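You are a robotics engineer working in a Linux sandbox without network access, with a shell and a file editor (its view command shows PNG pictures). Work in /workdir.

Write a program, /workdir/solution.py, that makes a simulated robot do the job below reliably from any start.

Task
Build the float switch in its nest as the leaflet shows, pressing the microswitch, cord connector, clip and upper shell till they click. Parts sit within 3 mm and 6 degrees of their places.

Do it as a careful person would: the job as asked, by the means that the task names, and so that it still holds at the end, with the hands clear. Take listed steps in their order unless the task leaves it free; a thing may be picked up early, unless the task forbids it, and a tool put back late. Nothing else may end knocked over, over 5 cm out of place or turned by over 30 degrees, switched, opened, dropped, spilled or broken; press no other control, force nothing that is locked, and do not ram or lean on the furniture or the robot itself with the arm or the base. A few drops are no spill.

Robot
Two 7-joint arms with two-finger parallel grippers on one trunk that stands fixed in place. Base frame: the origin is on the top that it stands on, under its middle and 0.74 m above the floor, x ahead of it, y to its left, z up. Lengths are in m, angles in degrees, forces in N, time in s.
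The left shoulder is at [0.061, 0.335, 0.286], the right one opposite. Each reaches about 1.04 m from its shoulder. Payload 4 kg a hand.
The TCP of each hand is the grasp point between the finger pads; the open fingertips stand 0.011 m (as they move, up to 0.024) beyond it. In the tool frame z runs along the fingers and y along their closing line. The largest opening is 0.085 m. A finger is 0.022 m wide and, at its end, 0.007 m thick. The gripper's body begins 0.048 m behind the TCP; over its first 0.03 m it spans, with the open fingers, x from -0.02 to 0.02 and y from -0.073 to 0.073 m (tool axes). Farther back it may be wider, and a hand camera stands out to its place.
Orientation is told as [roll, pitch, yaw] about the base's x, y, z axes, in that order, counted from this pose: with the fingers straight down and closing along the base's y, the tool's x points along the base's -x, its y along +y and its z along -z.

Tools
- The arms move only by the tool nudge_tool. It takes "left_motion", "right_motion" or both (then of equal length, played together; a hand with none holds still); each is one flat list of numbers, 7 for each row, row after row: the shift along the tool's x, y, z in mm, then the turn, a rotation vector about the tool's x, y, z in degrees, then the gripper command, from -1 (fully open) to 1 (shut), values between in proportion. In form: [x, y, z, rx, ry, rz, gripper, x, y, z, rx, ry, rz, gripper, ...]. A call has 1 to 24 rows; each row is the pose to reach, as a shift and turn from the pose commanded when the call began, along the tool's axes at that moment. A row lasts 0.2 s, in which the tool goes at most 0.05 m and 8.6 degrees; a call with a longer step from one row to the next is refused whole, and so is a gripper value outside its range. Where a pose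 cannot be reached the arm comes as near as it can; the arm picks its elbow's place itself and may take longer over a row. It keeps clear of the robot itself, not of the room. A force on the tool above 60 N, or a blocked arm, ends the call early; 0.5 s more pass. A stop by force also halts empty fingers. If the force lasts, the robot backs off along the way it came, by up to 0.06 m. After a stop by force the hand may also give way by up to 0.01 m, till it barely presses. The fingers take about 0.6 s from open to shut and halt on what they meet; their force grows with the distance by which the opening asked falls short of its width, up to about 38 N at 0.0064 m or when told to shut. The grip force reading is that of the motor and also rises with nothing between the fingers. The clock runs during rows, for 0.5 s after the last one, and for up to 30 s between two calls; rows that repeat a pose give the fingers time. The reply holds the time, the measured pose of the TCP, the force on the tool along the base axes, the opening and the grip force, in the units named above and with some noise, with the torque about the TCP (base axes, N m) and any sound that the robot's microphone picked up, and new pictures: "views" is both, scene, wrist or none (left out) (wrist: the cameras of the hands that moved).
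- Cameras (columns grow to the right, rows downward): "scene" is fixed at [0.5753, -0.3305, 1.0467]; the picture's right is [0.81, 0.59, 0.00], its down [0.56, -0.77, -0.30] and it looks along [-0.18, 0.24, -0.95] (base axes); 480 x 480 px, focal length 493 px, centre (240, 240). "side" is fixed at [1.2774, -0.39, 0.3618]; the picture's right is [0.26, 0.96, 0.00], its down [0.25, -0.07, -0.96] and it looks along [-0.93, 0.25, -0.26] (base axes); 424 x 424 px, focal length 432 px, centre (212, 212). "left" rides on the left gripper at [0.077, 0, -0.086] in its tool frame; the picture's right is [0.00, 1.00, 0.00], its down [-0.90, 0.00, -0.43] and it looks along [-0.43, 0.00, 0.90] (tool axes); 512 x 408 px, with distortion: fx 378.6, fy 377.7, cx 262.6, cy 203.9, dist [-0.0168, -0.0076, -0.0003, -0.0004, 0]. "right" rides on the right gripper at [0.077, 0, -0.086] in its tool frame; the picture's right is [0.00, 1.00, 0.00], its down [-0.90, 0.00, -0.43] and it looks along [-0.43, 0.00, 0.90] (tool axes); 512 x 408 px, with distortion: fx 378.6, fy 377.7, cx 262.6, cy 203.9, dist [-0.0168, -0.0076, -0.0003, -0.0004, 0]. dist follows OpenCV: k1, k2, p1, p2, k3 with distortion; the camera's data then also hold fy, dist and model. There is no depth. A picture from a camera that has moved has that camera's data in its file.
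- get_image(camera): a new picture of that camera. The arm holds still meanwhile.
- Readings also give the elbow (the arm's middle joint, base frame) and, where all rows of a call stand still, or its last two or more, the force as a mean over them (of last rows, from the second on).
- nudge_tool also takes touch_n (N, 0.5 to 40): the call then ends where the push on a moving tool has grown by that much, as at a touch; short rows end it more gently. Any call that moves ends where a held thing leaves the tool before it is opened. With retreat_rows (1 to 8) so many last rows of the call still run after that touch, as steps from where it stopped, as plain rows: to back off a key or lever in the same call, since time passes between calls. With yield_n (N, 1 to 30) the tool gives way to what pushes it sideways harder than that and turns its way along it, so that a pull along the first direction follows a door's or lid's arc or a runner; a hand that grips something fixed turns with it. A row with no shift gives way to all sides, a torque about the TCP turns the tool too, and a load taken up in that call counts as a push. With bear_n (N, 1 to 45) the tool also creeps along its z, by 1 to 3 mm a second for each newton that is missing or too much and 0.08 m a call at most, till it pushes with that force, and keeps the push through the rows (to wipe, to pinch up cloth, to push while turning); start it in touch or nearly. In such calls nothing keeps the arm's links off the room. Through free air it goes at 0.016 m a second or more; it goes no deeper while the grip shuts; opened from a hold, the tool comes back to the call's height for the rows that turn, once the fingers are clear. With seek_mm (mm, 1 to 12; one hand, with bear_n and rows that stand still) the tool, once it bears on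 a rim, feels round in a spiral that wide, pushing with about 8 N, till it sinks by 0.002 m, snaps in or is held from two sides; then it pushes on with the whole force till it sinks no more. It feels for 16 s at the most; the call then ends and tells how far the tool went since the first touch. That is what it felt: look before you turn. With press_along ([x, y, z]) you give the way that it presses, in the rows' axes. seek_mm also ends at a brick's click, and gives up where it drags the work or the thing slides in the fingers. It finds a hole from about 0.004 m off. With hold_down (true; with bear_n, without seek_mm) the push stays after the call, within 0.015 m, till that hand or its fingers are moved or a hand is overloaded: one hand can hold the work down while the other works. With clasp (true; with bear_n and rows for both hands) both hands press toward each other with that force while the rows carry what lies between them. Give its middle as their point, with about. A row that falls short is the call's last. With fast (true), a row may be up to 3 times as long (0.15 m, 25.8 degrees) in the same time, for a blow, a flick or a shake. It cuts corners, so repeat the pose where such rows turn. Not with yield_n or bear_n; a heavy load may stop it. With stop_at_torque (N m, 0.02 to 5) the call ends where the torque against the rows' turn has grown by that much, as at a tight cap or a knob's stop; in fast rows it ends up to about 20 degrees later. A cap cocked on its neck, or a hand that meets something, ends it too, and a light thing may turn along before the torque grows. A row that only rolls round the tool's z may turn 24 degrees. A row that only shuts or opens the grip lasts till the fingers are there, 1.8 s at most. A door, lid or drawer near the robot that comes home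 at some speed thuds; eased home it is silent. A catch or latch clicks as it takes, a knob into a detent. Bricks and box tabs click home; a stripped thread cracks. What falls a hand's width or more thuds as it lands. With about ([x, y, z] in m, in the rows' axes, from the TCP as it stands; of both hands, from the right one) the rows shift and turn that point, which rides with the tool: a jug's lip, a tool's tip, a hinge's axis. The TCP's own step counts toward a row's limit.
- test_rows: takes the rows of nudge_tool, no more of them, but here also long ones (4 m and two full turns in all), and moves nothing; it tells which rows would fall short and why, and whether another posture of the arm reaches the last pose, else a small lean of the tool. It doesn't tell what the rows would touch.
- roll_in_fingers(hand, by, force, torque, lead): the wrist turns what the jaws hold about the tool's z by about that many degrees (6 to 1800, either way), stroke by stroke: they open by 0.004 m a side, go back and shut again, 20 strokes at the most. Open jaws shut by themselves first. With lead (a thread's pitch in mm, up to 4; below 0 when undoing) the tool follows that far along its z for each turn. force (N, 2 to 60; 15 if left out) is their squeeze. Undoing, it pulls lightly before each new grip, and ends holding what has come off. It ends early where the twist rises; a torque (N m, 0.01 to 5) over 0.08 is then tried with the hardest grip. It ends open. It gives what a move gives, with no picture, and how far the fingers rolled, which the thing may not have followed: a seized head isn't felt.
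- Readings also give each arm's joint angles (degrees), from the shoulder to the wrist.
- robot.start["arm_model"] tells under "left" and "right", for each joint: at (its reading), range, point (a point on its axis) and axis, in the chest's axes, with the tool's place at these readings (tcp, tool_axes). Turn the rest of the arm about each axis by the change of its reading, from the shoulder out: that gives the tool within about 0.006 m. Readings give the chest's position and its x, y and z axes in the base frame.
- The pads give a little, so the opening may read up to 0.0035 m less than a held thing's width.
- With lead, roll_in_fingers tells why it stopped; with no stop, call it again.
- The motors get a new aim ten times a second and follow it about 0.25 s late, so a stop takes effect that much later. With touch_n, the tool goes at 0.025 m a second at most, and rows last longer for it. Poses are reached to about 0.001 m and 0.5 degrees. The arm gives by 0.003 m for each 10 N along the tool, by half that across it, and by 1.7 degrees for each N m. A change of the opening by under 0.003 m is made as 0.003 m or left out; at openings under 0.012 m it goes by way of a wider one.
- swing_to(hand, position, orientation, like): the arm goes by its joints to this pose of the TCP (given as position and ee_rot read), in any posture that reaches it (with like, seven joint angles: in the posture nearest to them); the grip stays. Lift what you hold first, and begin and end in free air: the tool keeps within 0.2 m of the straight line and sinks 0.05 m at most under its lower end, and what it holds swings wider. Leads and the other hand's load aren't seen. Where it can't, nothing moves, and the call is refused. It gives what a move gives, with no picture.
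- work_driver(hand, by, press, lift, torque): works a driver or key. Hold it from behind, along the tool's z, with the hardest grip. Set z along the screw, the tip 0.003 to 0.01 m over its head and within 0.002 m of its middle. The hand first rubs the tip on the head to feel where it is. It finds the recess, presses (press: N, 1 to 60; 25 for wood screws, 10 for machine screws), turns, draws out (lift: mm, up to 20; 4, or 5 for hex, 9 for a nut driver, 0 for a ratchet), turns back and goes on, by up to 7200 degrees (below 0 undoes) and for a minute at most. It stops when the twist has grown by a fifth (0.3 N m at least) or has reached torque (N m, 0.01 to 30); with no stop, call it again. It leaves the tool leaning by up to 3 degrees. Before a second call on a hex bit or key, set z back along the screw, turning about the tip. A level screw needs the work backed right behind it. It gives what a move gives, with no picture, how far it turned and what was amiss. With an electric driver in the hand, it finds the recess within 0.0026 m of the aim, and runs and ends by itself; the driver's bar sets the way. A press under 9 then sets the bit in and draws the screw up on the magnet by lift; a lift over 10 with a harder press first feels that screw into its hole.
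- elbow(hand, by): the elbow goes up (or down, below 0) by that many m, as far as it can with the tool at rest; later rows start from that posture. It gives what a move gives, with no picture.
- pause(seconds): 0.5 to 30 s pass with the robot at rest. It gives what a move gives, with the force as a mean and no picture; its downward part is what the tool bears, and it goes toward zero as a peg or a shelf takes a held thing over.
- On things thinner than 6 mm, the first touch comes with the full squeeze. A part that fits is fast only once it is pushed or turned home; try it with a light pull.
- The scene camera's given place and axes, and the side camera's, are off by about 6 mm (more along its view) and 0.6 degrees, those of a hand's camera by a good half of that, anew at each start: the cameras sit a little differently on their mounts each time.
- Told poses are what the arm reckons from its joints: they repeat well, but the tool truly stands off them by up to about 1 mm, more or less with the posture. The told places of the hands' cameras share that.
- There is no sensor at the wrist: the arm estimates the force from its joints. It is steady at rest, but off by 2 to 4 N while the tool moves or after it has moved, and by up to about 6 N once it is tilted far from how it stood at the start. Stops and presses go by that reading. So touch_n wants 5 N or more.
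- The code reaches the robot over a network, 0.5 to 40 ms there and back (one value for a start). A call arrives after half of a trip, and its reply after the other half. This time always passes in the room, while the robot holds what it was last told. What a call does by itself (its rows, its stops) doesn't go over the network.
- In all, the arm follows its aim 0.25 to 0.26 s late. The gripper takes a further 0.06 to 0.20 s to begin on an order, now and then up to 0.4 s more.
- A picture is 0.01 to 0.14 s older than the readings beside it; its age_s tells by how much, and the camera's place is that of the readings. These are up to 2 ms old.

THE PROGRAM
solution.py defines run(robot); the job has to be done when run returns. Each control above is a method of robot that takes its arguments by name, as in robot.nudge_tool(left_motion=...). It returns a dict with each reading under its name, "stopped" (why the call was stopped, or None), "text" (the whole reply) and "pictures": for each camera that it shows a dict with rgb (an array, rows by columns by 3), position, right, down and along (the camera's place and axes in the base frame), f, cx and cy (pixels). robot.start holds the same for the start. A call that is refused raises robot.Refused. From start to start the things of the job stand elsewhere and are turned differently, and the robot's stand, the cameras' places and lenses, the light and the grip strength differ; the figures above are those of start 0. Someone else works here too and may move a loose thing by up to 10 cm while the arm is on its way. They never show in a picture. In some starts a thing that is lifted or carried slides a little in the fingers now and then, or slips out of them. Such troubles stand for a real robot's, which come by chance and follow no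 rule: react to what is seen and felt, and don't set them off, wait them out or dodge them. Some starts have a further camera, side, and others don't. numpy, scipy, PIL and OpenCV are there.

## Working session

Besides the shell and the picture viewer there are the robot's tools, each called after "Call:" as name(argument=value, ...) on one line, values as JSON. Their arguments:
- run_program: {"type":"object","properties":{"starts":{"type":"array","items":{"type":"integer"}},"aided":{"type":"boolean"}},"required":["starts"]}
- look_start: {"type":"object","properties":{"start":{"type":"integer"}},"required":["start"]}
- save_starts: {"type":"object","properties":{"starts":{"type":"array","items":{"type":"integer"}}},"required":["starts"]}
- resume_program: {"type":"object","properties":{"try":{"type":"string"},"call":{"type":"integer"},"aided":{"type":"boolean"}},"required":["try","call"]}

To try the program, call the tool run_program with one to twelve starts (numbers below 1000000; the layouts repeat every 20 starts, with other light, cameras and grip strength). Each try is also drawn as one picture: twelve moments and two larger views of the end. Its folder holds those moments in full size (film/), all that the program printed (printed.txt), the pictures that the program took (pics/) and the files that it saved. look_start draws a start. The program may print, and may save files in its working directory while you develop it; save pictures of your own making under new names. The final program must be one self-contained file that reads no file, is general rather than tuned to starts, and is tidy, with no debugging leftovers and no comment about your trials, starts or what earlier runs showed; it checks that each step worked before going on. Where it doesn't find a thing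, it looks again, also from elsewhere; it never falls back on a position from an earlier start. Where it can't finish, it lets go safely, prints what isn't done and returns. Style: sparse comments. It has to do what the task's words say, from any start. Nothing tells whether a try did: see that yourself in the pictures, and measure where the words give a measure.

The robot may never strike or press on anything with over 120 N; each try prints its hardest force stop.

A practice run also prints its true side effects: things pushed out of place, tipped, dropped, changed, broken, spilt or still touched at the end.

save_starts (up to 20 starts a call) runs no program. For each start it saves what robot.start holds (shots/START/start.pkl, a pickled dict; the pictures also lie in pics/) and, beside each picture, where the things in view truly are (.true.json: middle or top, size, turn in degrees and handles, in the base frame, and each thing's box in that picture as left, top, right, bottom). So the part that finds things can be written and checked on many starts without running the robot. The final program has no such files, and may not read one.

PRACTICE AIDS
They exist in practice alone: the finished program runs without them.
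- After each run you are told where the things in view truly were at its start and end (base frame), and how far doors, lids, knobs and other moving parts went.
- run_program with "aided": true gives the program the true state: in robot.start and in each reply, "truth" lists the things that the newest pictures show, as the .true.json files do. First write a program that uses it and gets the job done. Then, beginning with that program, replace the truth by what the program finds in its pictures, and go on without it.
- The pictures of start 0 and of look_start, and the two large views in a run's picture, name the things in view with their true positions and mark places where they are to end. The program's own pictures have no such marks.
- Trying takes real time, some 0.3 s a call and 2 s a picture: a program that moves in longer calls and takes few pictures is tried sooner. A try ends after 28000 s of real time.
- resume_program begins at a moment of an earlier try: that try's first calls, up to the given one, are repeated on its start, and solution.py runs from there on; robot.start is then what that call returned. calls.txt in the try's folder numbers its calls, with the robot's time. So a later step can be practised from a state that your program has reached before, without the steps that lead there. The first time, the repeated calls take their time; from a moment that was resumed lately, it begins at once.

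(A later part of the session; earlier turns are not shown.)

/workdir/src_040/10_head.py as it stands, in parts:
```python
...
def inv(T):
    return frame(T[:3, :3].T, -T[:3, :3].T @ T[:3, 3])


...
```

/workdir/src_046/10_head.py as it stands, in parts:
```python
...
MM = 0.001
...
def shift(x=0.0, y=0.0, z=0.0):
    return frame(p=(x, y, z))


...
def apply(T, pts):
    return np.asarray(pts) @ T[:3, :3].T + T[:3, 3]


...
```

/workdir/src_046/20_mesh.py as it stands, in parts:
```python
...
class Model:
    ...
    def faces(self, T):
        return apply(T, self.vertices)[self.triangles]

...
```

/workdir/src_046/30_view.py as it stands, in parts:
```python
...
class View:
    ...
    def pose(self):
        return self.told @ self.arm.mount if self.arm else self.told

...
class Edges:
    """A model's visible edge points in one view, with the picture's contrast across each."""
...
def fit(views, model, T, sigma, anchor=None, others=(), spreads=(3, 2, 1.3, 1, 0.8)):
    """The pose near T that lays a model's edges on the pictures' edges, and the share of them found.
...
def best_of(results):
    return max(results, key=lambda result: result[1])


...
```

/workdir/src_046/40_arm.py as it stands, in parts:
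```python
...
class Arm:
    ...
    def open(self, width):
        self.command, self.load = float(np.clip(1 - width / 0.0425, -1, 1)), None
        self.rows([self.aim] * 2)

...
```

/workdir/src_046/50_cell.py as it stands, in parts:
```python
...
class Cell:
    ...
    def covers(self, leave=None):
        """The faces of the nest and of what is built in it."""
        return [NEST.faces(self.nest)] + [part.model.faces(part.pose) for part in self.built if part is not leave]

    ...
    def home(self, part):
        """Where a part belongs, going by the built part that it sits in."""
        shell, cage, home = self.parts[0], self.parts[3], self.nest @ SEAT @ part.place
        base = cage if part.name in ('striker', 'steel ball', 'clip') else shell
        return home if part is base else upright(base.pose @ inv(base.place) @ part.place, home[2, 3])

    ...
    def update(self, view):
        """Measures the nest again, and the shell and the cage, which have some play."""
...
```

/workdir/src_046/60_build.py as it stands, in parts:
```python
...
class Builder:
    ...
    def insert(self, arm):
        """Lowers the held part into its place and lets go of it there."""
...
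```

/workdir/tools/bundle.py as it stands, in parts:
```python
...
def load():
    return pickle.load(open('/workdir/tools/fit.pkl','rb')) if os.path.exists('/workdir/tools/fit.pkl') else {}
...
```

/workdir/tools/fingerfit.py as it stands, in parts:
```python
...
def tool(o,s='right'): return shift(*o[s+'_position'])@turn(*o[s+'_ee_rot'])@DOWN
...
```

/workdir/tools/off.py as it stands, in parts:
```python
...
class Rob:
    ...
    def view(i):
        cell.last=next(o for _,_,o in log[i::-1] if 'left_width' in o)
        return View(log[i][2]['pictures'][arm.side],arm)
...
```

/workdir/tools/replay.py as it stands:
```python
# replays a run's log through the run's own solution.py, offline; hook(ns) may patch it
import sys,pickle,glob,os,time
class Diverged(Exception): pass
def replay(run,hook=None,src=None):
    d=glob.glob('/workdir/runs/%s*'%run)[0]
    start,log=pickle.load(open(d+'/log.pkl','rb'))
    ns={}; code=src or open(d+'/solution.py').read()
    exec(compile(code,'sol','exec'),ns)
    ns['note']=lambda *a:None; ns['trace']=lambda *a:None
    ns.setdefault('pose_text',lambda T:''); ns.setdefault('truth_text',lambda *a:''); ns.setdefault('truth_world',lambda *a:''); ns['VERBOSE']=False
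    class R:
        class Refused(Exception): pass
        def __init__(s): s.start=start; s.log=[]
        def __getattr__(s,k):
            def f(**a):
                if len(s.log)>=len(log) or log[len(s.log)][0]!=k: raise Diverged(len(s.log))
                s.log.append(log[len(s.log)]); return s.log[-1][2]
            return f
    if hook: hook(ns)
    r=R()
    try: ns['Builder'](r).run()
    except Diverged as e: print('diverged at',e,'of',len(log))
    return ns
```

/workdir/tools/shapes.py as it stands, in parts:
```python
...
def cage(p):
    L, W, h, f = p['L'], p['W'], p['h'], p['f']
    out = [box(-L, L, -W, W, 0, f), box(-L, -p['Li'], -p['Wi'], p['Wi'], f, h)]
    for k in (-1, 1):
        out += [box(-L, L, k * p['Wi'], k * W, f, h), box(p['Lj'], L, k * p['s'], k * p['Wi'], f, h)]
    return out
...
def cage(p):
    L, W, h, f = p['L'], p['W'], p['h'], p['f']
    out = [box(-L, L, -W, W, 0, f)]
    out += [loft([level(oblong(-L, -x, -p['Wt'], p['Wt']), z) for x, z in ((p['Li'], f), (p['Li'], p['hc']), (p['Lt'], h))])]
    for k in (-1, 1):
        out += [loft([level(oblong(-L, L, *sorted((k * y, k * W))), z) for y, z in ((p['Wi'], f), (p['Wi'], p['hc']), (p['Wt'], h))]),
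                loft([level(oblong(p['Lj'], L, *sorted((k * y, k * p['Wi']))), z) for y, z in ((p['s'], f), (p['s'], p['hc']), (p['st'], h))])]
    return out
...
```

```bash
cd /workdir && python3 tools/rep.py 46 46 6 | cut -c1-150; grep -n -A62 "===== steel ball" runs/046_start130/notes.txt | head -75 | cut -c1-200
```

```text
## 046_start126 DONE snaps 4 ['END sim time 514.1 calls 303 real 519']
    lower shell : TROUBLE Trouble('the lower shell is not as it was seen') 43.6 31
    microswitch : grasp (0, -6) False right width 0.028 lie 0.0
    microswitch : set down at (349.2 78.3 0.0 | 0.0 0.0 -0.0)
    microswitch : astray microswitch score 14.201 share 0.767 [350.4  78.6   4.1] yaw -0.888 lean 179.878
    upper shell : grasp (-8, 6) False right width 0.057 lie 0.0
    upper shell : set down at (710.4 -41.7 0.0 | 0.0 0.0 0.1)
## 046_start127 DONE snaps 4 ['END sim time 389.6 calls 255 real 424']
    lower shell : grasp (8, 0) False right width 0.052 lie 0.0
    lower shell : set down at (230.0 142.4 0.0 | 0.0 0.0 -90.0)
    lower shell : astray lower shell score 31.78 share 0.809 [230.7 143.7   8.4] yaw -89.967 lean 0.047
## 046_start128 DONE snaps 4 ['END sim time 375.8 calls 237 real 386']
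## 046_start129 DONE snaps 4 ['END sim time 429.1 calls 264 real 445']
    microswitch : down (0.6 0.3 2.3 | 0.0 -0.1 0.2) [-1.8  0.4  3.4] proud 2.313
    upper shell : grasp (8, 0) False right width 0.057 lie 0.0
    upper shell : set down at (686.4 -34.1 0.0 | 0.0 0.0 0.1)
    upper shell : astray upper shell score 18.597 share 0.872 [686.2 -34.4  13.1] yaw -0.308 lean 0.032
    upper shell : SLID (0.1 0.1 0.3 | -0.0 -1.7 0.3) kept 0.587 free 0.808 px 1.381
## 046_start130 NOT DONE snaps 2 ['END sim time 1196.5 calls 673 real 893']
    lower shell : TROUBLE Trouble('the lower shell is not as it was seen') 33.5 22
    lower shell : SLID (1.1 0.0 -2.1 | 0.0 4.2 0.2) kept 0.311 free 0.684 px 6.914
    microswitch : SLID (-0.8 0.1 1.7 | -0.0 0.4 -0.2) kept 0.178 free 0.639 px 5.031
    steel ball : [swing_to t=295.5] stopped (right hand): the held thing left the tool; the commanded pose is now the measured one
    steel ball : NOTE resync (18.1 5.2 0.7 | 0.1 0.0 0.4)
    steel ball : TROUBLE Trouble('the steel ball slipped out of the fingers') 295.5 182
## 046_start131 DONE snaps 4 ['END sim time 391.3 calls 260 real 416']
    lower shell : grasp (16, 0) False left width 0.052 lie 0.0
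    lower shell : set down at (235.8 -102.1 0.0 | 0.0 0.0 0.2)
    lower shell : astray lower shell score 29.583 share 0.752 [ 235.3 -102.5    8.7] yaw 0.363 lean 0.019
    lower shell : SLID (1.0 0.0 -1.4 | -0.1 3.3 0.2) kept 0.349 free 0.662 px 5.928
    upper shell : SLID (2.2 0.1 -1.8 | 0.0 3.6 0.5) kept 0.221 free 0.935 px 7.809
## 046_start132 DONE snaps 4 ['END sim time 400.9 calls 244 real 431']
    striker : SLID (-0.5 0.0 0.0 | 0.0 2.4 -0.0) kept 0.497 free 0.716 px 1.411
    upper shell : SLID (-0.2 -0.2 0.2 | 0.0 -1.1 -0.6) kept 0.533 free 0.818 px 1.471
## 046_start133 DONE snaps 4 ['END sim time 376.3 calls 247 real 403']
    lower shell : TROUBLE Trouble('the lower shell is not as it was seen') 29.6 22
## 046_start134 DONE snaps 4 ['END sim time 521.9 calls 316 real 555']
    lower shell : [swing_to t=47.4] stopped (left hand): the held thing left the tool; the commanded pose is now the measured one
    lower shell : NOTE resync (3.5 -3.4 0.0 | 0.2 0.0 -3.2)
    lower shell : TROUBLE Trouble('the lower shell slipped out of the fingers') 47.4 28
    lower shell : astray lower shell score 27.61 share 0.698 [500.2 -54.3  19.3] yaw 3.369 lean 4.573
    lower shell : grasp (0, 0) False right width 0.052 lie 0.0
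    lower shell : set down at (494.5 96.5 0.0 | 0.0 0.0 -0.1)
## 046_start135 DONE snaps 4 ['END sim time 583.2 calls 330 real 549']
    cord connector : grasp (0, 0) False right width 0.016 lie 0.0
    cord connector : TROUBLE Trouble('the cord connector is not as it was seen') 142.5 88
    cord connector : grasp (0, 0) False right width 0.016 lie 0.0
    cord connector : set down at (325.5 -299.5 0.0 | 0.0 0.0 -45.0)
    cord connector : astray cord connector score 7.917 share 0.508 [ 326.8 -299.4    7.9] yaw -44.034 lean 0.011
    ball cage : grasp (0, 0) False right width 0.027 lie 0.0
## 046_start137 DONE snaps 4 ['END sim time 396.1 calls 254 real 423']
    upper shell : down (0.6 0.1 5.1 | 0.1 -0.2 -0.2) [ 0.9 -0.7  3.1] proud 5.303
    upper shell : SLID (0.4 0.0 0.8 | 0.0 -3.5 -0.0) kept 0.512 free 0.834 px 1.302
## 046_start138 DONE snaps 4 ['END sim time 359.8 calls 235 real 392']
130:===== steel ball 282.1 169
131-recognise steel ball 0.523 (362.0 -32.7 -0.0 | -0.0 0.0 -6.2) colour 0.242
132-grasp (0, 0) True right width 0.019 lie None
133-track (362.4 -32.8 -0.1 | -0.0 0.0 -0.7) 0.509
134-track (362.4 -32.8 -0.1 | -0.0 0.0 -5.9) 0.52
135-gripped (362.2 -32.4 -0.1 | -0.0 0.1 -0.0) 0.38 width 0.019 in hand (0.3 0.3 0.4 | -0.1 0.0 -0.1)
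136-in hand (-0.1 -0.1 0.1 | -0.0 0.0 -0.0) kept 0.433 free 0.444 px 0.232 0.019
137-   [swing_to t=295.5] stopped (right hand): the held thing left the tool; the commanded pose is now the measured one
138-NOTE resync (18.1 5.2 0.7 | 0.1 0.0 0.4)
139-TROUBLE Trouble('the steel ball slipped out of the fingers') 295.5 182
140:===== steel ball 295.5 182
141-NOTE resync (1.6 1.1 -0.6 | -0.1 0.0 -0.2)
142-   [nudge_tool t=298.8] heard: thud, thud
143-nest moved (0.1 0.2 -0.1 | 0.0 0.0 -0.1) 0.83 / lower shell (0.2 0.0 0.0 | -0.0 0.0 0.1) 0.83 / ball cage (0.5 -0.4 0.0 | 0.0 0.0 0.1) 0.70
144-built steel ball (-0.2 -0.1 -0.1 | 0.1 -0.2 0.0) 0.131 
145-askew (-2.8 2.6 2.9 | -0.0 -0.0 -0.0) 0.242
146-guesses steel ball [3.19, 1.62, 1.55, 1.52, 1.4, 1.33, 1.28, 1.21]
147-   [swing_to t=303.8] heard: thud, thud, thud, thud
148-astray steel ball score 1.126 share 0.125 [376.2  -7.3  17.7] yaw 0.0 lean 0.0 
149-astray took 0.718 views 185 187
150-nest moved (0.2 0.3 0.3 | 0.0 -0.0 -0.0) 0.86 / lower shell (0.3 -0.1 0.0 | -0.0 -0.0 0.0) 0.82 / ball cage (0.2 -0.4 0.0 | -0.0 -0.0 0.1) 0.67
151-built steel ball (-0.2 0.1 -0.1 | -0.1 -0.2 0.0) 0.123 
152-askew (1.8 4.4 3.0 | -0.0 0.0 -0.0) 0.281
153-guesses steel ball [3.24, 1.97, 1.86, 1.57, 1.5, 1.49, 1.41, 1.4]
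154-astray steel ball score 0.965 share 0.2 [535.4  -8.1   7.8] yaw 0.0 lean 0.0 
155-astray took 0.702 views 212 214
156-grasp (16, 0) False right width 0.019 lie 0.0
157-track (538.4 -3.3 -1.7 | -0.0 0.0 60.0) 0.216
158-track (538.8 -3.3 -1.7 | -0.0 0.0 60.6) 0.225
159-TROUBLE Trouble('the fingers did not close on the steel ball') 359.6 223
160:===== steel ball 359.6 223
161-guesses steel ball [2.89, 2.53, 2.05, 1.92, 1.77, 1.63, 1.24, 1.22]
162-astray steel ball score 0 share 0 
163-astray took 0.461 views 225 227
164-nest moved (0.7 0.0 0.3 | 0.0 -0.0 0.1) 0.88 / lower shell (0.4 0.0 0.0 | 0.0 0.0 0.0) 0.77 / ball cage (0.3 -0.4 0.0 | -0.0 0.0 -0.2) 0.68
165-built steel ball (-0.3 -0.2 0.2 | 0.1 -0.2 -0.0) 0.252 
166-askew (4.2 -4.1 2.6 | 0.0 0.0 -0.0) 0.262
167-guesses steel ball [1.93, 1.88, 1.76, 1.69, 1.66, 1.61, 1.55, 1.38]
168-astray steel ball score 0.608 share 0.086 [417.  -66.4  40.4] yaw -0.0 lean 0.0 
169-astray took 0.598 views 252 254
170-guesses steel ball [0.68, 0.19, 0.19]
171-astray took 0.131 views 259 259
172-guesses steel ball [1.16, 1.14, 0.54]
173-astray took 0.129 views 263 263
174-guesses steel ball [0.82, 0.18, 0.04]
175-astray took 0.118 views 265 265
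176-guesses steel ball [0.68, 0.29, 0.15]
177-astray took 0.13 views 278 278
178-guesses steel ball [1.89, 0.81, 0.08]
179-astray steel ball score 0 share 0 
180-astray took 0.397 views 280 282
181-guesses steel ball [1.64, 0.18, 0.14]
182-astray steel ball score 0 share 0 
183-astray took 0.322 views 284 286
184-guesses steel ball [1.53, 0.2, 0.17]
185-astray steel ball score 0 share 0 
186-astray took 0.367 views 290 292
187-guesses steel ball [0.89, 0.8, 0.8]
188-astray took 0.152 views 294 294
189-guesses steel ball [0.16, 0.1, 0.04]
190-astray took 0.108 views 304 304
191-guesses steel ball [0.28, 0.15, 0.13]
192-astray took 0.126 views 306 306
193-guesses steel ball [0.2, 0.14, 0.11]
194-astray took 0.118 views 308 308
195-nest moved (-0.3 -0.6 -0.5 | -0.0 -0.0 -0.1) 0.91 / lower shell (0.4 -0.0 0.0 | 0.0 0.0 0.1) 0.75 / ball cage (0.4 -0.5 0.0 | -0.0 0.0 -0.2) 0.69
196-built steel ball (0.1 0.1 -0.1 | -0.2 -0.1 0.0) 0.247 
197-askew (2.7 2.2 3.0 | 0.0 -0.0 -0.0) 0.279
198-guesses steel ball [1.94, 1.89, 1.66, 1.55, 1.46, 1.38, 1.32, 1.29]
199-astray steel ball score 0.393 share 0.127 [421.6 -67.1  34.9] yaw 0.0 lean 0.0 
200-astray took 0.535 views 310 312
201-TROUBLE Trouble('the steel ball is nowhere to be seen') 527.7 313
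202:===== steel ball 527.7 313
203-nest moved (-0.4 0.1 -0.3 | 0.0 -0.0 -0.1) 0.87 / lower shell (0.4 0.3 -0.0 | -0.0 -0.0 0.1) 0.71 / ball cage (0.5 -0.3 -0.0 | -0.0 0.0 -0.3) 0.67
204-built steel ball (-0.1 -0.2 0.2 | 0.1 -0.0 -0.0) 0.123 
```

View /workdir/runs/046_start130/film.png

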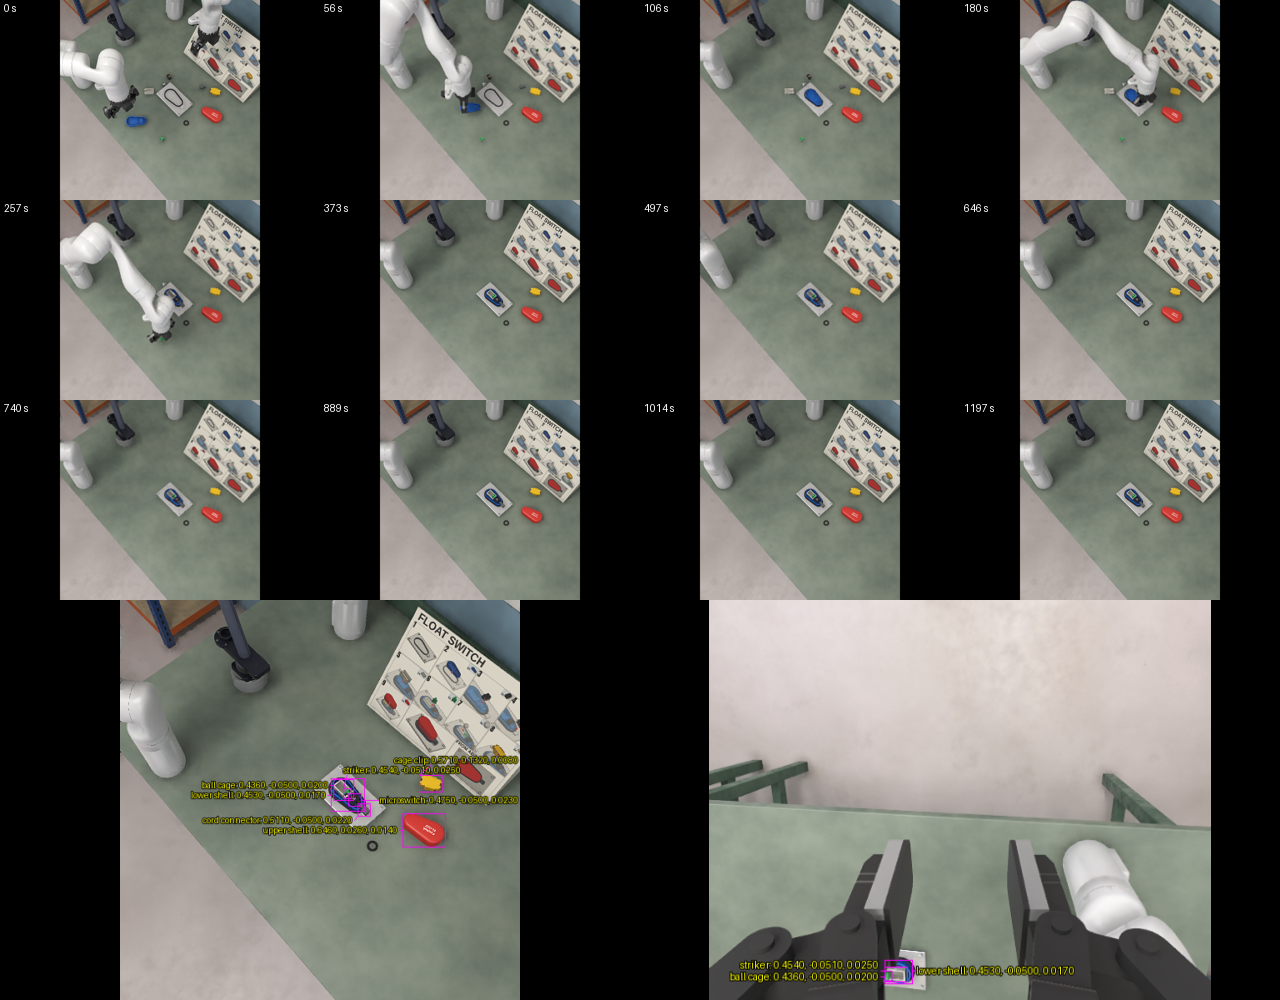

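```bash
cd /workdir && for f in $(grep -l "steel ball slipped" runs/*/notes.txt); do echo "## $f $(grep -c 'ALL DONE' $f)"; grep -B9 -A12 -m1 "steel ball slipped" $f | grep -E "gripped|stopped|resync|astray steel|thud|built steel" | cut -c1-170; done; cat start0/pics/000_scene.true.json 2>/dev/null | head -c 300; ls start0 start0/pics
```

```text
## runs/025_start22/notes.txt 1
gripped (540.6 84.4 0.2 | -16.7 1.5 78.5) 0.508 width 0.019 in hand (0.0 -0.1 -0.4 | -0.1 0.0 0.3)
   [swing_to t=622.3] heard: thud / hardest press of base, trunk or arm so far: 109 N / stops so far: 1 / stopped (left hand): the held thing left the tool; the commanded
NOTE resync (-2.3 0.9 -1.0 | 1.2 0.0 -6.2)
astray steel ball 3.747 0.491 (512.6 83.8 0.3 | -12.1 11.8 3.5) lean 16.805 TRUE c(515.0 86.0 10.0) yaw 8.0 tilt 25 z [-0.005, 0.024]
## runs/030_start41/notes.txt 1
gripped (616.2 -83.3 -0.3 | -0.0 0.0 0.0) 0.401 width 0.019 in hand (-0.4 -0.0 0.2 | 0.0 0.0 0.0)
   [swing_to t=245.9] heard: thud / stopped (right hand): the held thing left the tool; the commanded pose is now the measured one
NOTE resync (116.8 -20.5 1.1 | 0.1 -0.1 -0.0)
astray steel ball score 4.213 share 0.397 [595.5 -82.1   9.2] yaw 4.59 lean 0.002 
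gripped (595.1 -82.5 -0.4 | 0.0 0.1 100.0) 0.435 width 0.019 in hand (0.1 -0.0 -0.0 | 0.0 0.0 -0.1)
   [swing_to t=270.1] stopped (right hand): the held thing left the tool; the commanded pose is now the measured one
NOTE resync (78.2 -15.5 -8.2 | -0.1 -0.1 36.1)
## runs/038_start70/notes.txt 1
gripped (361.8 -32.9 -0.0 | -0.0 0.0 0.0) 0.403 width 0.019 in hand (0.0 0.2 0.3 | -0.1 0.1 0.1)
   [nudge_tool t=325.4] heard: thud / stopped in row 5 (right hand): the held thing left the tool; the commanded pose is now the measured one
astray steel ball score 6.539 share 0.554 [431.3 -49.1  26.1] yaw -0.0 lean 0.0 
gripped (571.2 131.8 -1.9 | 0.1 -0.1 -149.3) 0.768 width 0.033 in hand (-0.1 0.1 -0.1 | 0.1 0.0 0.0)
## runs/040_start101/notes.txt 1
gripped (617.0 -81.9 -0.3 | -0.0 0.0 0.0) 0.462 width 0.019 in hand (0.2 0.1 -0.0 | -0.1 -0.1 -0.3)
   [nudge_tool t=255.6] stopped in row 4 (right hand): the held thing left the tool; the commanded pose is now the measured one
astray steel ball score 6.138 share 0.543 [616.5 -81.7   9.3] yaw -3.803 lean 0.002 
gripped (616.4 -81.4 -0.5 | 0.0 -0.0 100.0) 0.509 width 0.019 in hand (-0.0 0.1 0.2 | 0.2 -0.2 -0.0)
## runs/044_start117/notes.txt 1
gripped (602.8 -132.6 -0.3 | 0.0 -0.0 160.0) 0.357 width 0.019 in hand (-0.3 -0.0 -0.1 | -0.1 -0.2 -0.1)
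   [nudge_tool t=262.9] stopped in row 13 (right hand): the held thing left the tool; the commanded pose is now the measured one
   [nudge_tool t=263.8] stopped in row 2 (right hand): the held thing left the tool; the commanded pose is now the measured one
TROUBLE Trouble('stopped in row 2 (right hand): the held thing left the tool; the commanded pose is now the measured one') 263.8 173
built steel ball (-0.3 0.2 0.3 | -0.9 -0.0 0.2) 0.664 
built steel ball (-0.2 -0.0 0.3 | -1.3 0.1 -0.1) 0.59 
## runs/046_start130/notes.txt 0
gripped (362.2 -32.4 -0.1 | -0.0 0.1 -0.0) 0.38 width 0.019 in hand (0.3 0.3 0.4 | -0.1 0.0 -0.1)
   [swing_to t=295.5] stopped (right hand): the held thing left the tool; the commanded pose is now the measured one
NOTE resync (18.1 5.2 0.7 | 0.1 0.0 0.4)
NOTE resync (1.6 1.1 -0.6 | -0.1 0.0 -0.2)
   [nudge_tool t=298.8] heard: thud, thud
built steel ball (-0.2 -0.1 -0.1 | 0.1 -0.2 0.0) 0.131 
   [swing_to t=303.8] heard: thud, thud, thud, thud
astray steel ball score 1.126 share 0.125 [376.2  -7.3  17.7] yaw 0.0 lean 0.0 
built steel ball (-0.2 0.1 -0.1 | -0.1 -0.2 0.0) 0.123 
start0:
pics

start0/pics:
000_left.json
000_left.png
000_right.json
000_right.png
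000_scene.json
000_scene.png
000_side.json
000_side.png
```

View /workdir/start0/pics/000_scene.png

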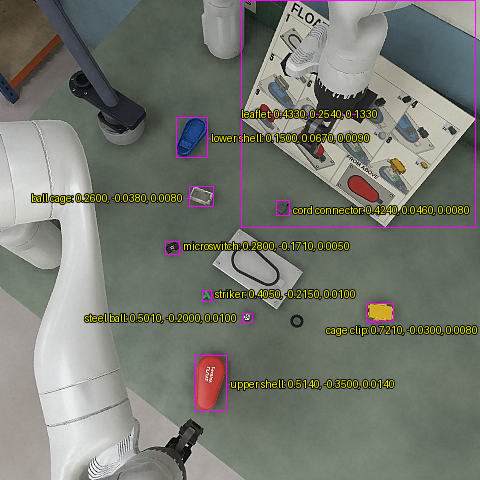

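```bash
cd /workdir && for r in 046_start129 046_start134 046_start128 046_start133; do echo "## $r"; awk '/===== striker/{p=1} p' runs/$r/notes.txt | grep -E "=====|^grasp|^down|^built|^push|^press|snap" | cut -c1-130; done; cat tools/x_press.py
```

```text
## 046_start129
===== striker 194.1 124
grasp (0, 0) True right width 0.018 lie None
down (0.3 0.0 1.1 | -0.2 0.1 -0.2) [-2.4  1.   3.8] proud 1.144
built striker (0.4 -0.1 0.8 | -0.7 -1.0 -0.7) 0.701 
===== steel ball 225.2 146
grasp (0, 0) True left width 0.019 lie None
down (0.0 -0.1 7.5 | -0.0 -0.1 0.1) [-1.  -0.2  0. ] proud 7.513
built steel ball (0.2 0.1 0.1 | -0.6 0.1 -0.2) 0.647 
===== clip 264.3 177
grasp (0, 0) True right width 0.033 lie None
down (0.2 0.4 2.1 | 0.2 -0.2 -0.3) [-2.3 -0.6  3.5] proud 2.195
built clip (-0.5 -0.0 2.0 | -0.1 0.0 0.1) 0.687 
press touch (0.2 -0.1 -1.0 | -0.0 0.2 -0.0) [-0.8  0.1  1.1]
push 0.01 [-0.5 -1.3 10.9] (0.6 -0.1 -0.6 | -0.3 -0.5 -0.0)
push 0.013 [ 0.6 -0.7 19.3] (1.1 0.1 -0.2 | -0.4 -0.6 -0.0)
push 0.016 [ 0.5 -0.4 24.6] (1.2 0.1 -0.1 | -0.5 -0.8 -0.0)
   [nudge_tool t=312.3] heard: snap
push 0.019 [ 1.8 -1.2 27.1] (0.8 -0.4 0.9 | -0.6 -0.9 -0.0)
===== upper shell 317.0 210
grasp (8, 0) False right width 0.057 lie 0.0
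===== upper shell 356.2 225
grasp (0, 0) True right width 0.057 lie None
down (0.4 -0.1 1.6 | -0.1 -0.3 -0.1) [-1.7  1.   3.7] proud 1.877
built upper shell (0.1 -0.1 1.9 | -0.2 -0.7 -0.0) 0.865 
press touch (-0.1 -0.0 -1.5 | -0.2 -0.2 0.0) [-0.3  0.7 -0.3]
push 0.01 [ 0.1  0.4 15.1] (0.0 0.4 -1.1 | -0.2 -0.4 0.0)
push 0.013 [-0.2  0.6 19.7] (0.2 0.5 -0.9 | -0.3 -0.4 0.0)
push 0.016 [ 0.7  1.8 23.5] (0.7 0.4 -0.8 | -0.5 -0.6 0.0)
   [nudge_tool t=420.1] heard: snap
push 0.019 [ 3.1  0.7 27.1] (0.6 0.3 0.0 | -0.6 -0.8 -0.0)
## 046_start134
===== striker 287.8 170
grasp (0, 0) True left width 0.018 lie None
down (-1.0 -0.1 11.5 | -0.1 -0.0 0.0) [-2.  -0.2  1.5] proud 11.517
down (-0.5 -0.2 -1.5 | -0.1 -0.0 0.1) [-2.5  0.   1.5] proud -1.511
built striker (0.2 -0.1 0.5 | 0.3 0.3 -0.3) 0.791 
===== steel ball 326.1 199
grasp (0, 0) True right width 0.019 lie None
down (0.1 -0.1 7.3 | 0.2 0.1 -0.2) [-0.5  0.2  1.6] proud 7.362
built steel ball (-0.5 -0.3 0.5 | -0.5 -0.3 0.2) 0.679 
===== clip 357.7 222
grasp (0, 0) True right width 0.033 lie None
down (0.6 0.1 1.3 | -0.1 -0.4 -0.1) [-3.4 -0.1  2.8] proud 1.46
built clip (0.9 0.1 1.3 | -0.3 -0.4 -0.1) 0.764 
press touch (-0.2 -0.0 0.1 | 0.1 0.4 0.0) [-0.6  0.   6.9]
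push 0.01 [-0.4 -0.4 16.1] (-0.6 -0.2 0.4 | 0.3 0.7 0.0)
   [nudge_tool t=396.2] heard: snap
push 0.013 [ 1.5  1.7 17.6] (-0.7 0.1 1.5 | 0.4 0.8 0.0)
===== upper shell 400.4 252
grasp (-8, -6) False right width 0.057 lie 0.0
===== upper shell 440.8 269
grasp (0, 0) True right width 0.057 lie None
down (0.3 0.1 16.7 | 0.0 0.2 0.1) [-0.7 -0.9  0.7] proud 16.852
down (0.2 0.3 2.0 | 0.1 0.1 -0.2) [-2.1  0.3  7.3] proud 2.143
built upper shell (0.2 -0.0 1.9 | -0.4 -0.5 0.0) 0.887 
press touch (0.1 0.0 -0.4 | 0.0 0.0 -0.0) [-1.1  0.7  0.7]
push 0.01 [ 0.2  1.  16.1] (0.6 0.0 -0.0 | -0.4 -0.4 -0.0)
push 0.013 [ 0.3  1.  21.4] (1.1 0.0 0.1 | -0.5 -0.5 -0.0)
push 0.016 [ 0.2  0.9 26.1] (1.3 0.0 0.2 | -0.6 -0.6 0.0)
push 0.019 [-0.6  0.5 29.9] (1.4 0.0 0.3 | -0.7 -0.8 -0.0)
   [nudge_tool t=512.9] heard: snap
push 0.022 [ 1.2 -0.1 33.6] (1.3 -0.4 1.0 | -0.8 -0.9 -0.0)
## 046_start128
===== striker 208.9 130
grasp (0, 0) True left width 0.018 lie None
down (-0.1 0.1 0.2 | 0.0 -0.2 -0.2) [-0.1  0.2  0.9] proud 0.185
built striker (0.1 0.3 0.7 | -0.1 -0.4 -0.1) 0.714 
===== steel ball 241.3 152
grasp (0, 0) True right width 0.019 lie None
down (0.1 0.4 7.5 | 0.0 -0.0 -0.2) [-0.7  0.6 -0.3] proud 7.531
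built steel ball (-0.7 0.0 0.0 | -0.0 0.5 0.0) 0.556 
===== clip 273.8 175
grasp (0, 0) True right width 0.033 lie None
down (0.2 0.5 1.2 | 0.2 -0.0 0.1) [0.2 0.4 2.9] proud 1.288
built clip (0.8 0.2 1.7 | -0.1 -0.6 0.1) 0.8 
press touch (-0.2 -0.3 -0.4 | -0.1 -0.2 0.0) [-1.   0.8  0.9]
   [nudge_tool t=314.9] heard: snap
push 0.01 [-0.6  0.5 19.9] (-0.6 0.1 1.3 | 0.3 0.3 0.1)
===== upper shell 319.1 204
grasp (0, 0) True left width 0.057 lie None
down (0.3 -0.4 1.7 | 0.0 -0.1 0.2) [ 0.1 -1.   5.9] proud 1.836
built upper shell (0.5 -0.4 1.8 | -0.1 -0.7 0.4) 0.931 
press touch (0.0 -0.0 -1.5 | -0.1 -0.1 0.0) [ 0.2 -0.6  3.1]
push 0.01 [ 1.2  0.2 22.8] (0.3 -0.2 -0.7 | 0.4 -0.4 0.0)
   [nudge_tool t=367.9] heard: snap
push 0.013 [ 1.2  0.2 26.1] (0.1 0.4 0.3 | 0.5 -0.4 0.0)
## 046_start133
===== striker 204.2 138
grasp (0, 0) True left width 0.018 lie None
down (-0.1 -0.3 -0.1 | 0.1 0.1 0.0) [ 0.1 -1.3  5.9] proud -0.109
built striker (-0.2 -0.3 0.7 | 0.2 -1.0 0.1) 0.766 
===== steel ball 239.8 161
grasp (0, 0) True left width 0.019 lie None
down (0.2 -0.1 7.5 | -0.1 0.0 -0.1) [ 2.7 -2.1  1.5] proud 7.475
built steel ball (0.2 -0.2 0.1 | -0.8 -0.1 -0.2) 0.759 
===== clip 267.4 183
grasp (0, 0) True right width 0.033 lie None
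down (0.4 0.4 1.4 | -0.1 -0.2 -0.1) [-1.2 -1.4  2.9] proud 1.508
built clip (0.6 0.6 1.1 | -0.0 -0.5 -0.2) 0.731 
press touch (-0.3 -0.1 -0.2 | 0.1 -0.2 0.0) [ 0.4 -0.6  0. ]
push 0.01 [ 0.6 -1.5 16.6] (-0.4 -0.1 0.3 | 0.5 0.4 0.1)
   [nudge_tool t=312.0] heard: snap
push 0.013 [ 0.5 -1.  20. ] (-0.5 0.2 1.6 | 0.5 0.5 0.1)
===== upper shell 316.2 214
grasp (0, 0) True right width 0.057 lie None
down (0.3 0.4 1.5 | -0.2 -0.1 0.1) [ 0.6 -0.6  2.8] proud 1.606
built upper shell (0.2 0.1 1.9 | 0.6 -0.5 -0.3) 0.917 
press touch (0.0 -0.5 -0.6 | -0.1 -0.4 0.0) [-0.1 -0.6  1. ]
push 0.01 [ 1.  -0.8 17. ] (0.2 -0.4 -0.1 | -0.5 -0.7 0.0)
push 0.013 [ 0.6 -1.3 22.1] (0.4 -0.3 -0.1 | -0.6 -0.8 -0.0)
   [nudge_tool t=367.3] heard: snap
push 0.016 [ 1.6 -0.4 24.8] (0.2 -0.6 1.0 | -0.8 -1.0 0.0)
import numpy as np, pickle
from scipy.spatial.transform import Rotation
SIDE='left'; FOOT=np.array([0.061,0.335])
class X:
    def __init__(s,robot):
        s.r=robot; s.o=o=robot.start; s.st={}
        _,log=pickle.load(open('/workdir/runs/014_start2/log.pkl','rb'))
        for _,_,r in log[:259]: s.st.update({t['name']:t for t in r.get('truth',[]) or []})
        s.p0=np.array(o[SIDE+'_position'])
        s.R=Rotation.from_euler('xyz',o[SIDE+'_ee_rot'],degrees=True).as_matrix()@np.diag([-1,1,-1])
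        out=np.r_[s.p0[:2]-FOOT,0]; s.out=out/np.linalg.norm(out); s.at=np.zeros(3); s.grip=1
    def go(s,pts,tag='',**k):
        rows=[float(x) for p in pts for x in (*(s.R.T@(np.array(p)-s.at)),0,0,0,s.grip)]; s.at=np.array(pts[-1],float)
        o=s.o=s.r.nudge_tool(**{SIDE+'_motion':rows},**k); st=s.st
        st.update({t['name']:t for t in o.get('truth',[]) or []})
        if tag: print(tag,np.round((np.array(o[SIDE+'_position'])-s.p0)*1000,1),'F',o[SIDE+'_contact_force'],*['%s %.0f'%(n[-4:],st[n]['centre'][0]*1000) for n in ('lower shell','ball cage','striker','steel ball','cage clip')],'snap' if 'snap' in o['text'] else '')
    def way(s,d,K,o=(0,0,0)): return np.array(o)+d*(np.array([0,0,-1.])-K*s.out)
```

```bash
cd /workdir && printf 'def run(robot):\n    robot.pause(seconds=0.5)\n' > solution.py; awk '$2>298 && $2<318 || $2>404' runs/046_start129/calls.txt | tr '\n' ';'; echo; awk '$2>386 && $2<402 || $2>495' runs/046_start134/calls.txt | tr '\n' ';'
```

```text
198 300.0 s nudge_tool;199 301.1 s nudge_tool;200 301.2 s get_image;201 302.9 s nudge_tool;202 304.4 s nudge_tool;203 307.4 s nudge_tool;204 308.9 s nudge_tool;205 310.1 s nudge_tool;206 311.2 s nudge_tool;207 312.3 s nudge_tool;208 314.3 s nudge_tool;209 315.4 s nudge_tool;210 317.0 s nudge_tool;249 404.4 s nudge_tool;250 404.5 s get_image;251 406.7 s nudge_tool;252 407.8 s nudge_tool;253 407.9 s get_image;254 409.8 s nudge_tool;255 411.8 s nudge_tool;256 414.9 s nudge_tool;257 416.6 s nudge_tool;258 417.8 s nudge_tool;259 418.9 s nudge_tool;260 420.1 s nudge_tool;261 422.0 s nudge_tool;262 423.1 s nudge_tool;263 424.7 s nudge_tool;264 429.1 s swing_to;
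243 387.1 s nudge_tool;244 387.1 s get_image;245 388.9 s nudge_tool;246 390.4 s nudge_tool;247 393.7 s nudge_tool;248 395.1 s nudge_tool;249 396.2 s nudge_tool;250 397.8 s nudge_tool;251 398.9 s nudge_tool;252 400.4 s nudge_tool;300 496.3 s nudge_tool;301 496.3 s get_image;302 498.5 s nudge_tool;303 499.6 s nudge_tool;304 499.6 s get_image;305 501.6 s nudge_tool;306 503.6 s nudge_tool;307 506.8 s nudge_tool;308 508.3 s nudge_tool;309 509.5 s nudge_tool;310 510.6 s nudge_tool;311 511.7 s nudge_tool;312 512.9 s nudge_tool;313 514.8 s nudge_tool;314 515.9 s nudge_tool;315 517.5 s nudge_tool;316 521.9 s swing_to;
```

Call:
resume_program(try="046_start129", call=254)

```text
start 129: the program ran to its end; ended at 411 s after 1 calls; force stops 0; side effects: none; picture: runs/047_start129/film.png
truly, at the start (base frame, m): lower shell middle [0.504, -0.241, 0.009], turned 126.0 degrees; ball cage middle [0.555, 0.078, 0.008], turned -6.0 degrees; striker middle [0.375, -0.085, 0.01], turned -69.0 degrees; steel ball middle [0.677, 0.06, 0.01], turned 129.0 degrees; microswitch middle [0.31, -0.132, 0.005], turned 109.0 degrees; cord connector middle [0.44, 0.091, 0.008], turned -137.0 degrees; cage clip middle [0.348, 0.07, 0.008], turned -179.0 degrees; upper shell middle [0.745, -0.131, 0.014], turned -144.0 degrees; leaflet middle [0.419, 0.281, 0.133], turned -3.0 degrees
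truly, at the end (base frame, m): lower shell middle [0.503, -0.05, 0.017], turned 0.0 degrees; ball cage middle [0.485, -0.049, 0.02], turned 0.0 degrees; striker middle [0.505, -0.049, 0.025], turned -2.0 degrees; steel ball middle [0.482, -0.049, 0.024], turned 109.0 degrees; microswitch middle [0.525, -0.05, 0.023], turned 0.0 degrees; cord connector middle [0.561, -0.05, 0.022], turned -2.0 degrees; cage clip middle [0.485, -0.049, 0.032], turned -180.0 degrees; upper shell middle [0.502, -0.05, 0.034], turned 0.0 degrees; leaflet middle [0.419, 0.281, 0.133], turned -3.0 degrees
```

Call:
resume_program(try="046_start134", call=305)

```text
start 134: the program ran to its end; ended at 504 s after 1 calls; force stops 0; side effects: none; picture: runs/048_start134/film.png
truly, at the start (base frame, m): lower shell middle [0.333, -0.12, 0.009], turned 136.0 degrees; ball cage middle [0.175, -0.073, 0.008], turned -61.0 degrees; striker middle [0.651, 0.001, 0.01], turned 92.0 degrees; steel ball middle [0.726, -0.235, 0.01], turned -139.0 degrees; microswitch middle [0.539, -0.152, 0.005], turned -144.0 degrees; cord connector middle [0.526, -0.218, 0.008], turned 38.0 degrees; cage clip middle [0.375, 0.062, 0.008], turned 57.0 degrees; upper shell middle [0.754, -0.021, 0.014], turned 97.0 degrees; leaflet middle [0.472, 0.294, 0.133], turned -6.0 degrees
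truly, at the end (base frame, m): lower shell middle [0.502, -0.05, 0.017], turned 0.0 degrees; ball cage middle [0.486, -0.051, 0.02], turned 0.0 degrees; striker middle [0.505, -0.051, 0.025], turned 0.0 degrees; steel ball middle [0.481, -0.051, 0.024], turned -99.0 degrees; microswitch middle [0.525, -0.05, 0.023], turned 0.0 degrees; cord connector middle [0.56, -0.05, 0.022], turned 0.0 degrees; cage clip middle [0.486, -0.051, 0.032], turned 0.0 degrees; upper shell middle [0.503, -0.05, 0.034], turned 0.0 degrees; leaflet middle [0.472, 0.294, 0.133], turned -6.0 degrees
```

```bash
cd /workdir && cat > solution.py <<'E'
import pickle, glob, numpy as np
def run(robot):
    t = robot.start['time']
    name = '046_start129' if abs(t - 302.9) < 20 else '046_start134'
    _, log = pickle.load(open('/workdir/runs/%s/log.pkl' % name, 'rb'))
    k = min(range(len(log)), key=lambda i: abs(log[i][2].get('time', -9) - t))
    st = {}
    def show(tag):
        for cam in ('scene', 'right'):
            st.update({x['name']: x for x in robot.get_image(camera=cam).get('truth', []) or []})
        print(tag, *['%s %s' % (n[-4:], st[n]['centre']) for n in ('lower shell', 'ball cage', 'striker', 'steel ball', 'cage clip') if n in st])
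    show('begin')
    for name, a, o in log[k + 1:k + 12]:
        if name != 'nudge_tool': break
        r = robot.nudge_tool(**a)
        show('%.1f %s %s %s' % (r['time'], r['right_position'], r['right_contact_force'], 'snap' * ('snap' in r['text'])))
E
```

```text
(no output)
```

Call:
resume_program(try="046_start129", call=201, aided=true)

```text
start 129: the program ran to its end; ended at 318 s after 29 calls; force stops 0; side effects: none; picture: runs/049_start129/film.png
truly, at the start (base frame, m): lower shell middle [0.504, -0.241, 0.009], turned 126.0 degrees; ball cage middle [0.555, 0.078, 0.008], turned -6.0 degrees; striker middle [0.375, -0.085, 0.01], turned -69.0 degrees; steel ball middle [0.677, 0.06, 0.01], turned 129.0 degrees; microswitch middle [0.31, -0.132, 0.005], turned 109.0 degrees; cord connector middle [0.44, 0.091, 0.008], turned -137.0 degrees; cage clip middle [0.348, 0.07, 0.008], turned -179.0 degrees; upper shell middle [0.745, -0.131, 0.014], turned -144.0 degrees; leaflet middle [0.419, 0.281, 0.133], turned -3.0 degrees
truly, at the end (base frame, m): lower shell middle [0.503, -0.05, 0.017], turned 0.0 degrees; ball cage middle [0.485, -0.049, 0.02], turned 0.0 degrees; striker middle [0.505, -0.05, 0.025], turned -2.0 degrees; steel ball middle [0.482, -0.049, 0.025], turned 109.0 degrees; microswitch middle [0.525, -0.05, 0.023], turned 0.0 degrees; cord connector middle [0.561, -0.05, 0.022], turned -2.0 degrees; cage clip middle [0.485, -0.049, 0.032], turned -180.0 degrees; upper shell middle [0.745, -0.131, 0.014], turned -144.0 degrees; leaflet middle [0.419, 0.281, 0.133], turned -3.0 degrees
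begin hell [0.503, -0.05, 0.017] cage [0.486, -0.049, 0.02] iker [0.506, -0.05, 0.025] ball [0.483, -0.049, 0.025] clip [0.486, -0.049, 0.033]
304.5 [0.4884, -0.0476, 0.0707] [-0.2, 0.4, -2.0]  hell [0.503, -0.05, 0.017] cage [0.486, -0.049, 0.02] iker [0.506, -0.05, 0.025] ball [0.483, -0.049, 0.025] clip [0.486, -0.049, 0.033]
307.4 [0.4854, -0.0489, 0.0646] [-0.2, -0.9, 1.0]  hell [0.503, -0.05, 0.017] cage [0.486, -0.049, 0.02] iker [0.506, -0.05, 0.025] ball [0.483, -0.049, 0.025] clip [0.486, -0.049, 0.033]
309.1 [0.4851, -0.0486, 0.064] [1.6, -1.2, 10.5]  hell [0.503, -0.05, 0.017] cage [0.486, -0.049, 0.02] iker [0.506, -0.05, 0.025] ball [0.483, -0.049, 0.025] clip [0.486, -0.049, 0.033]
310.3 [0.4847, -0.0486, 0.0641] [0.2, 0.5, 14.5]  hell [0.503, -0.05, 0.016] cage [0.486, -0.049, 0.02] iker [0.506, -0.05, 0.025] ball [0.483, -0.049, 0.024] clip [0.486, -0.049, 0.033]
311.5 [0.485, -0.0492, 0.0628] [1.3, 0.0, 22.2] snap hell [0.503, -0.05, 0.017] cage [0.485, -0.049, 0.02] iker [0.506, -0.05, 0.025] ball [0.483, -0.049, 0.025] clip [0.485, -0.049, 0.032]
312.7 [0.4848, -0.0492, 0.0628] [1.8, -0.3, 27.4]  hell [0.503, -0.05, 0.017] cage [0.485, -0.049, 0.02] iker [0.505, -0.05, 0.025] ball [0.482, -0.049, 0.025] clip [0.485, -0.049, 0.032]
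314.8 [0.4873, -0.0479, 0.0673] [-1.6, -1.0, -2.2]  hell [0.503, -0.05, 0.017] cage [0.485, -0.049, 0.02] iker [0.505, -0.05, 0.025] ball [0.482, -0.049, 0.025] clip [0.485, -0.049, 0.032]
316.0 [0.4873, -0.0478, 0.0976] [-1.1, -0.5, -1.6]  hell [0.503, -0.05, 0.017] cage [0.485, -0.049, 0.02] iker [0.505, -0.05, 0.025] ball [0.482, -0.049, 0.025] clip [0.485, -0.049, 0.032]
317.6 [0.4873, -0.0478, 0.0973] [-1.4, -0.4, -1.6]  hell [0.503, -0.05, 0.017] cage [0.485, -0.049, 0.02] iker [0.505, -0.05, 0.025] ball [0.482, -0.049, 0.025] clip [0.485, -0.049, 0.032]
```

Call:
resume_program(try="046_start134", call=245, aided=true)

```text
start 134: the program ran to its end; ended at 401 s after 23 calls; force stops 0; side effects: none; picture: runs/050_start134/film.png
truly, at the start (base frame, m): lower shell middle [0.333, -0.12, 0.009], turned 136.0 degrees; ball cage middle [0.175, -0.073, 0.008], turned -61.0 degrees; striker middle [0.651, 0.001, 0.01], turned 92.0 degrees; steel ball middle [0.726, -0.235, 0.01], turned -139.0 degrees; microswitch middle [0.539, -0.152, 0.005], turned -144.0 degrees; cord connector middle [0.526, -0.218, 0.008], turned 38.0 degrees; cage clip middle [0.375, 0.062, 0.008], turned 57.0 degrees; upper shell middle [0.754, -0.021, 0.014], turned 97.0 degrees; leaflet middle [0.472, 0.294, 0.133], turned -6.0 degrees
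truly, at the end (base frame, m): lower shell middle [0.503, -0.05, 0.017], turned 0.0 degrees; ball cage middle [0.485, -0.05, 0.02], turned 0.0 degrees; striker middle [0.505, -0.05, 0.025], turned 0.0 degrees; steel ball middle [0.481, -0.05, 0.025], turned -100.0 degrees; microswitch middle [0.525, -0.05, 0.023], turned 0.0 degrees; cord connector middle [0.561, -0.05, 0.022], turned 0.0 degrees; cage clip middle [0.485, -0.05, 0.033], turned 0.0 degrees; upper shell middle [0.754, -0.021, 0.014], turned 97.0 degrees; leaflet middle [0.472, 0.294, 0.133], turned -6.0 degrees
begin hell [0.503, -0.05, 0.017] cage [0.486, -0.05, 0.02] iker [0.505, -0.05, 0.025] ball [0.482, -0.05, 0.025] clip [0.486, -0.05, 0.033]
390.5 [0.4886, -0.0491, 0.0709] [-0.8, 1.4, 1.4]  hell [0.503, -0.05, 0.017] cage [0.486, -0.05, 0.02] iker [0.505, -0.05, 0.025] ball [0.482, -0.05, 0.025] clip [0.486, -0.05, 0.033]
393.9 [0.4857, -0.05, 0.0647] [-1.0, 1.7, 1.2]  hell [0.503, -0.05, 0.017] cage [0.486, -0.05, 0.02] iker [0.505, -0.05, 0.025] ball [0.481, -0.05, 0.025] clip [0.485, -0.05, 0.033]
395.3 [0.4857, -0.0501, 0.0643] [0.5, 2.1, 10.0]  hell [0.503, -0.05, 0.017] cage [0.486, -0.05, 0.02] iker [0.505, -0.05, 0.025] ball [0.481, -0.05, 0.025] clip [0.486, -0.05, 0.033]
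396.5 [0.4853, -0.05, 0.0642] [0.5, 1.2, 14.7]  hell [0.503, -0.05, 0.017] cage [0.486, -0.05, 0.02] iker [0.505, -0.05, 0.025] ball [0.481, -0.05, 0.025] clip [0.485, -0.05, 0.033]
398.1 [0.4888, -0.0481, 0.073] [-2.1, 1.1, -1.5]  hell [0.503, -0.05, 0.017] cage [0.485, -0.05, 0.02] iker [0.505, -0.05, 0.025] ball [0.481, -0.05, 0.025] clip [0.485, -0.05, 0.033]
399.3 [0.4886, -0.0482, 0.1023] [-0.5, 0.6, -0.5]  hell [0.503, -0.05, 0.017] cage [0.485, -0.05, 0.02] iker [0.505, -0.05, 0.025] ball [0.481, -0.05, 0.025] clip [0.485, -0.05, 0.033]
400.7 [0.4886, -0.0482, 0.102] [-0.5, 0.6, -0.5]  hell [0.503, -0.05, 0.017] cage [0.485, -0.05, 0.02] iker [0.505, -0.05, 0.025] ball [0.481, -0.05, 0.025] clip [0.485, -0.05, 0.033]
```

```bash
cd /workdir && cat > tools/t_strk2.py <<'E'
import sys,time,glob,os,io,contextlib
sys.path.insert(0,'tools')
from replay import *
import numpy as np, cv2, multiprocessing as mp
def one(run):
    out=[]
    def hook(ns):
        C=ns['Cell']; orig=C.update
        def up(self,view):
            globals().update({k:v for k,v in ns.items() if not k.startswith('__')})
            orig(self,view); s=self.parts[4]; cage=self.parts[3]
            if s in self.built and len(self.built)<8:
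                load=view.arm.load; hand=[load.part.model.faces(view.tool@load.pose)] if load else []
                T,share=best_of(fit([view],s.model,self.home(s)@shift(dx*MM),(1,0.7,0.2,0.1,0.1,1),others=self.covers(s)+hand) for dx in (0,-1.5,-3,1))
                if len(Edges(view,s.model,T,0,self.covers(s)+hand).uv)>12:
                    out.append('%d%s %.1f/%.1f(%.0f)'%(len(self.built),'L' if load else 'f',apply(inv(self.home(s)),T[:3,3])[0]/MM,apply(inv(self.home(cage)),cage.pose[:3,3])[0]/MM,share*10))
        C.update=up
    with contextlib.redirect_stdout(io.StringIO()): replay(run,hook)
    return run+' '+'  '.join(out)
runs=[d.split('/')[-1] for a in sys.argv[1:] for d in sorted(glob.glob('/workdir/runs/%s*'%a))]
cv2.setNumThreads(1)
with mp.Pool(2) as p:
    for r in p.imap(one,runs): print(r,flush=True)
E
time OMP_NUM_THREADS=1 OPENBLAS_NUM_THREADS=1 python3 tools/t_strk2.py 046_start12 046_start13[1-8]
```

```text
046_start126 5f 0.1/0.3(7)  5L -0.1/0.4(7)  5L -0.0/0.3(7)  6f -0.3/0.4(7)  6L -0.3/0.4(7)  6L 0.1/0.4(4)  7f 0.2/0.4(6)
046_start127 5f 0.4/0.2(7)  5L 0.5/0.2(4)  5L 0.6/0.2(7)  6f 0.5/0.2(8)
046_start128 5f 0.4/0.2(7)  5L -0.4/0.4(7)  5L -0.4/0.4(8)  6f -0.5/0.3(7)  6L -0.3/0.3(7)  6L -0.1/0.4(5)  7f -0.1/0.4(6)
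046_start129 5f 0.8/0.3(6)  5L 1.1/0.3(6)  6f 1.0/0.3(6)
046_start131 5f 0.2/-0.2(7)  5L -0.1/-0.0(8)  5L -0.1/0.0(7)  6f -0.1/-0.0(7)  6L -0.3/0.0(7)  6L 0.3/0.1(5)  7f 0.4/0.1(4)
046_start132 5f 0.8/-0.5(6)  5L 0.6/-0.4(5)  5L 0.9/-0.3(6)  6f 0.3/-0.3(6)
046_start133 5f -0.3/0.4(7)  5L 0.1/0.2(5)  5L 0.1/0.3(9)  6f 0.0/0.3(7)  6L -1.0/0.5(7)  6L -0.4/0.4(5)  7f -0.4/0.4(5)
046_start134 5f 0.1/0.3(8)  5L -0.1/0.4(8)  5L -0.1/0.3(7)  6f -0.2/0.4(8)  6L -0.1/0.4(8)  6L 0.3/0.3(4)  7f -2.5/0.3(7)
046_start135 5f 0.7/0.2(7)  5L 0.8/0.3(7)  6f 0.7/0.3(6)  6L -0.2/0.4(7)  6L 0.1/0.4(6)  7f 0.9/0.4(5)
046_start137 
046_start138 5f 0.3/-0.2(7)  5L -0.1/-0.1(7)  5L -0.6/0.0(6)  6f -0.7/0.0(6)  6L -0.8/0.1(6)  6L -0.1/-0.0(5)  7f 0.1/-0.0(4)
real	3m3.595s
user	5m45.035s
sys	0m1.341s
```

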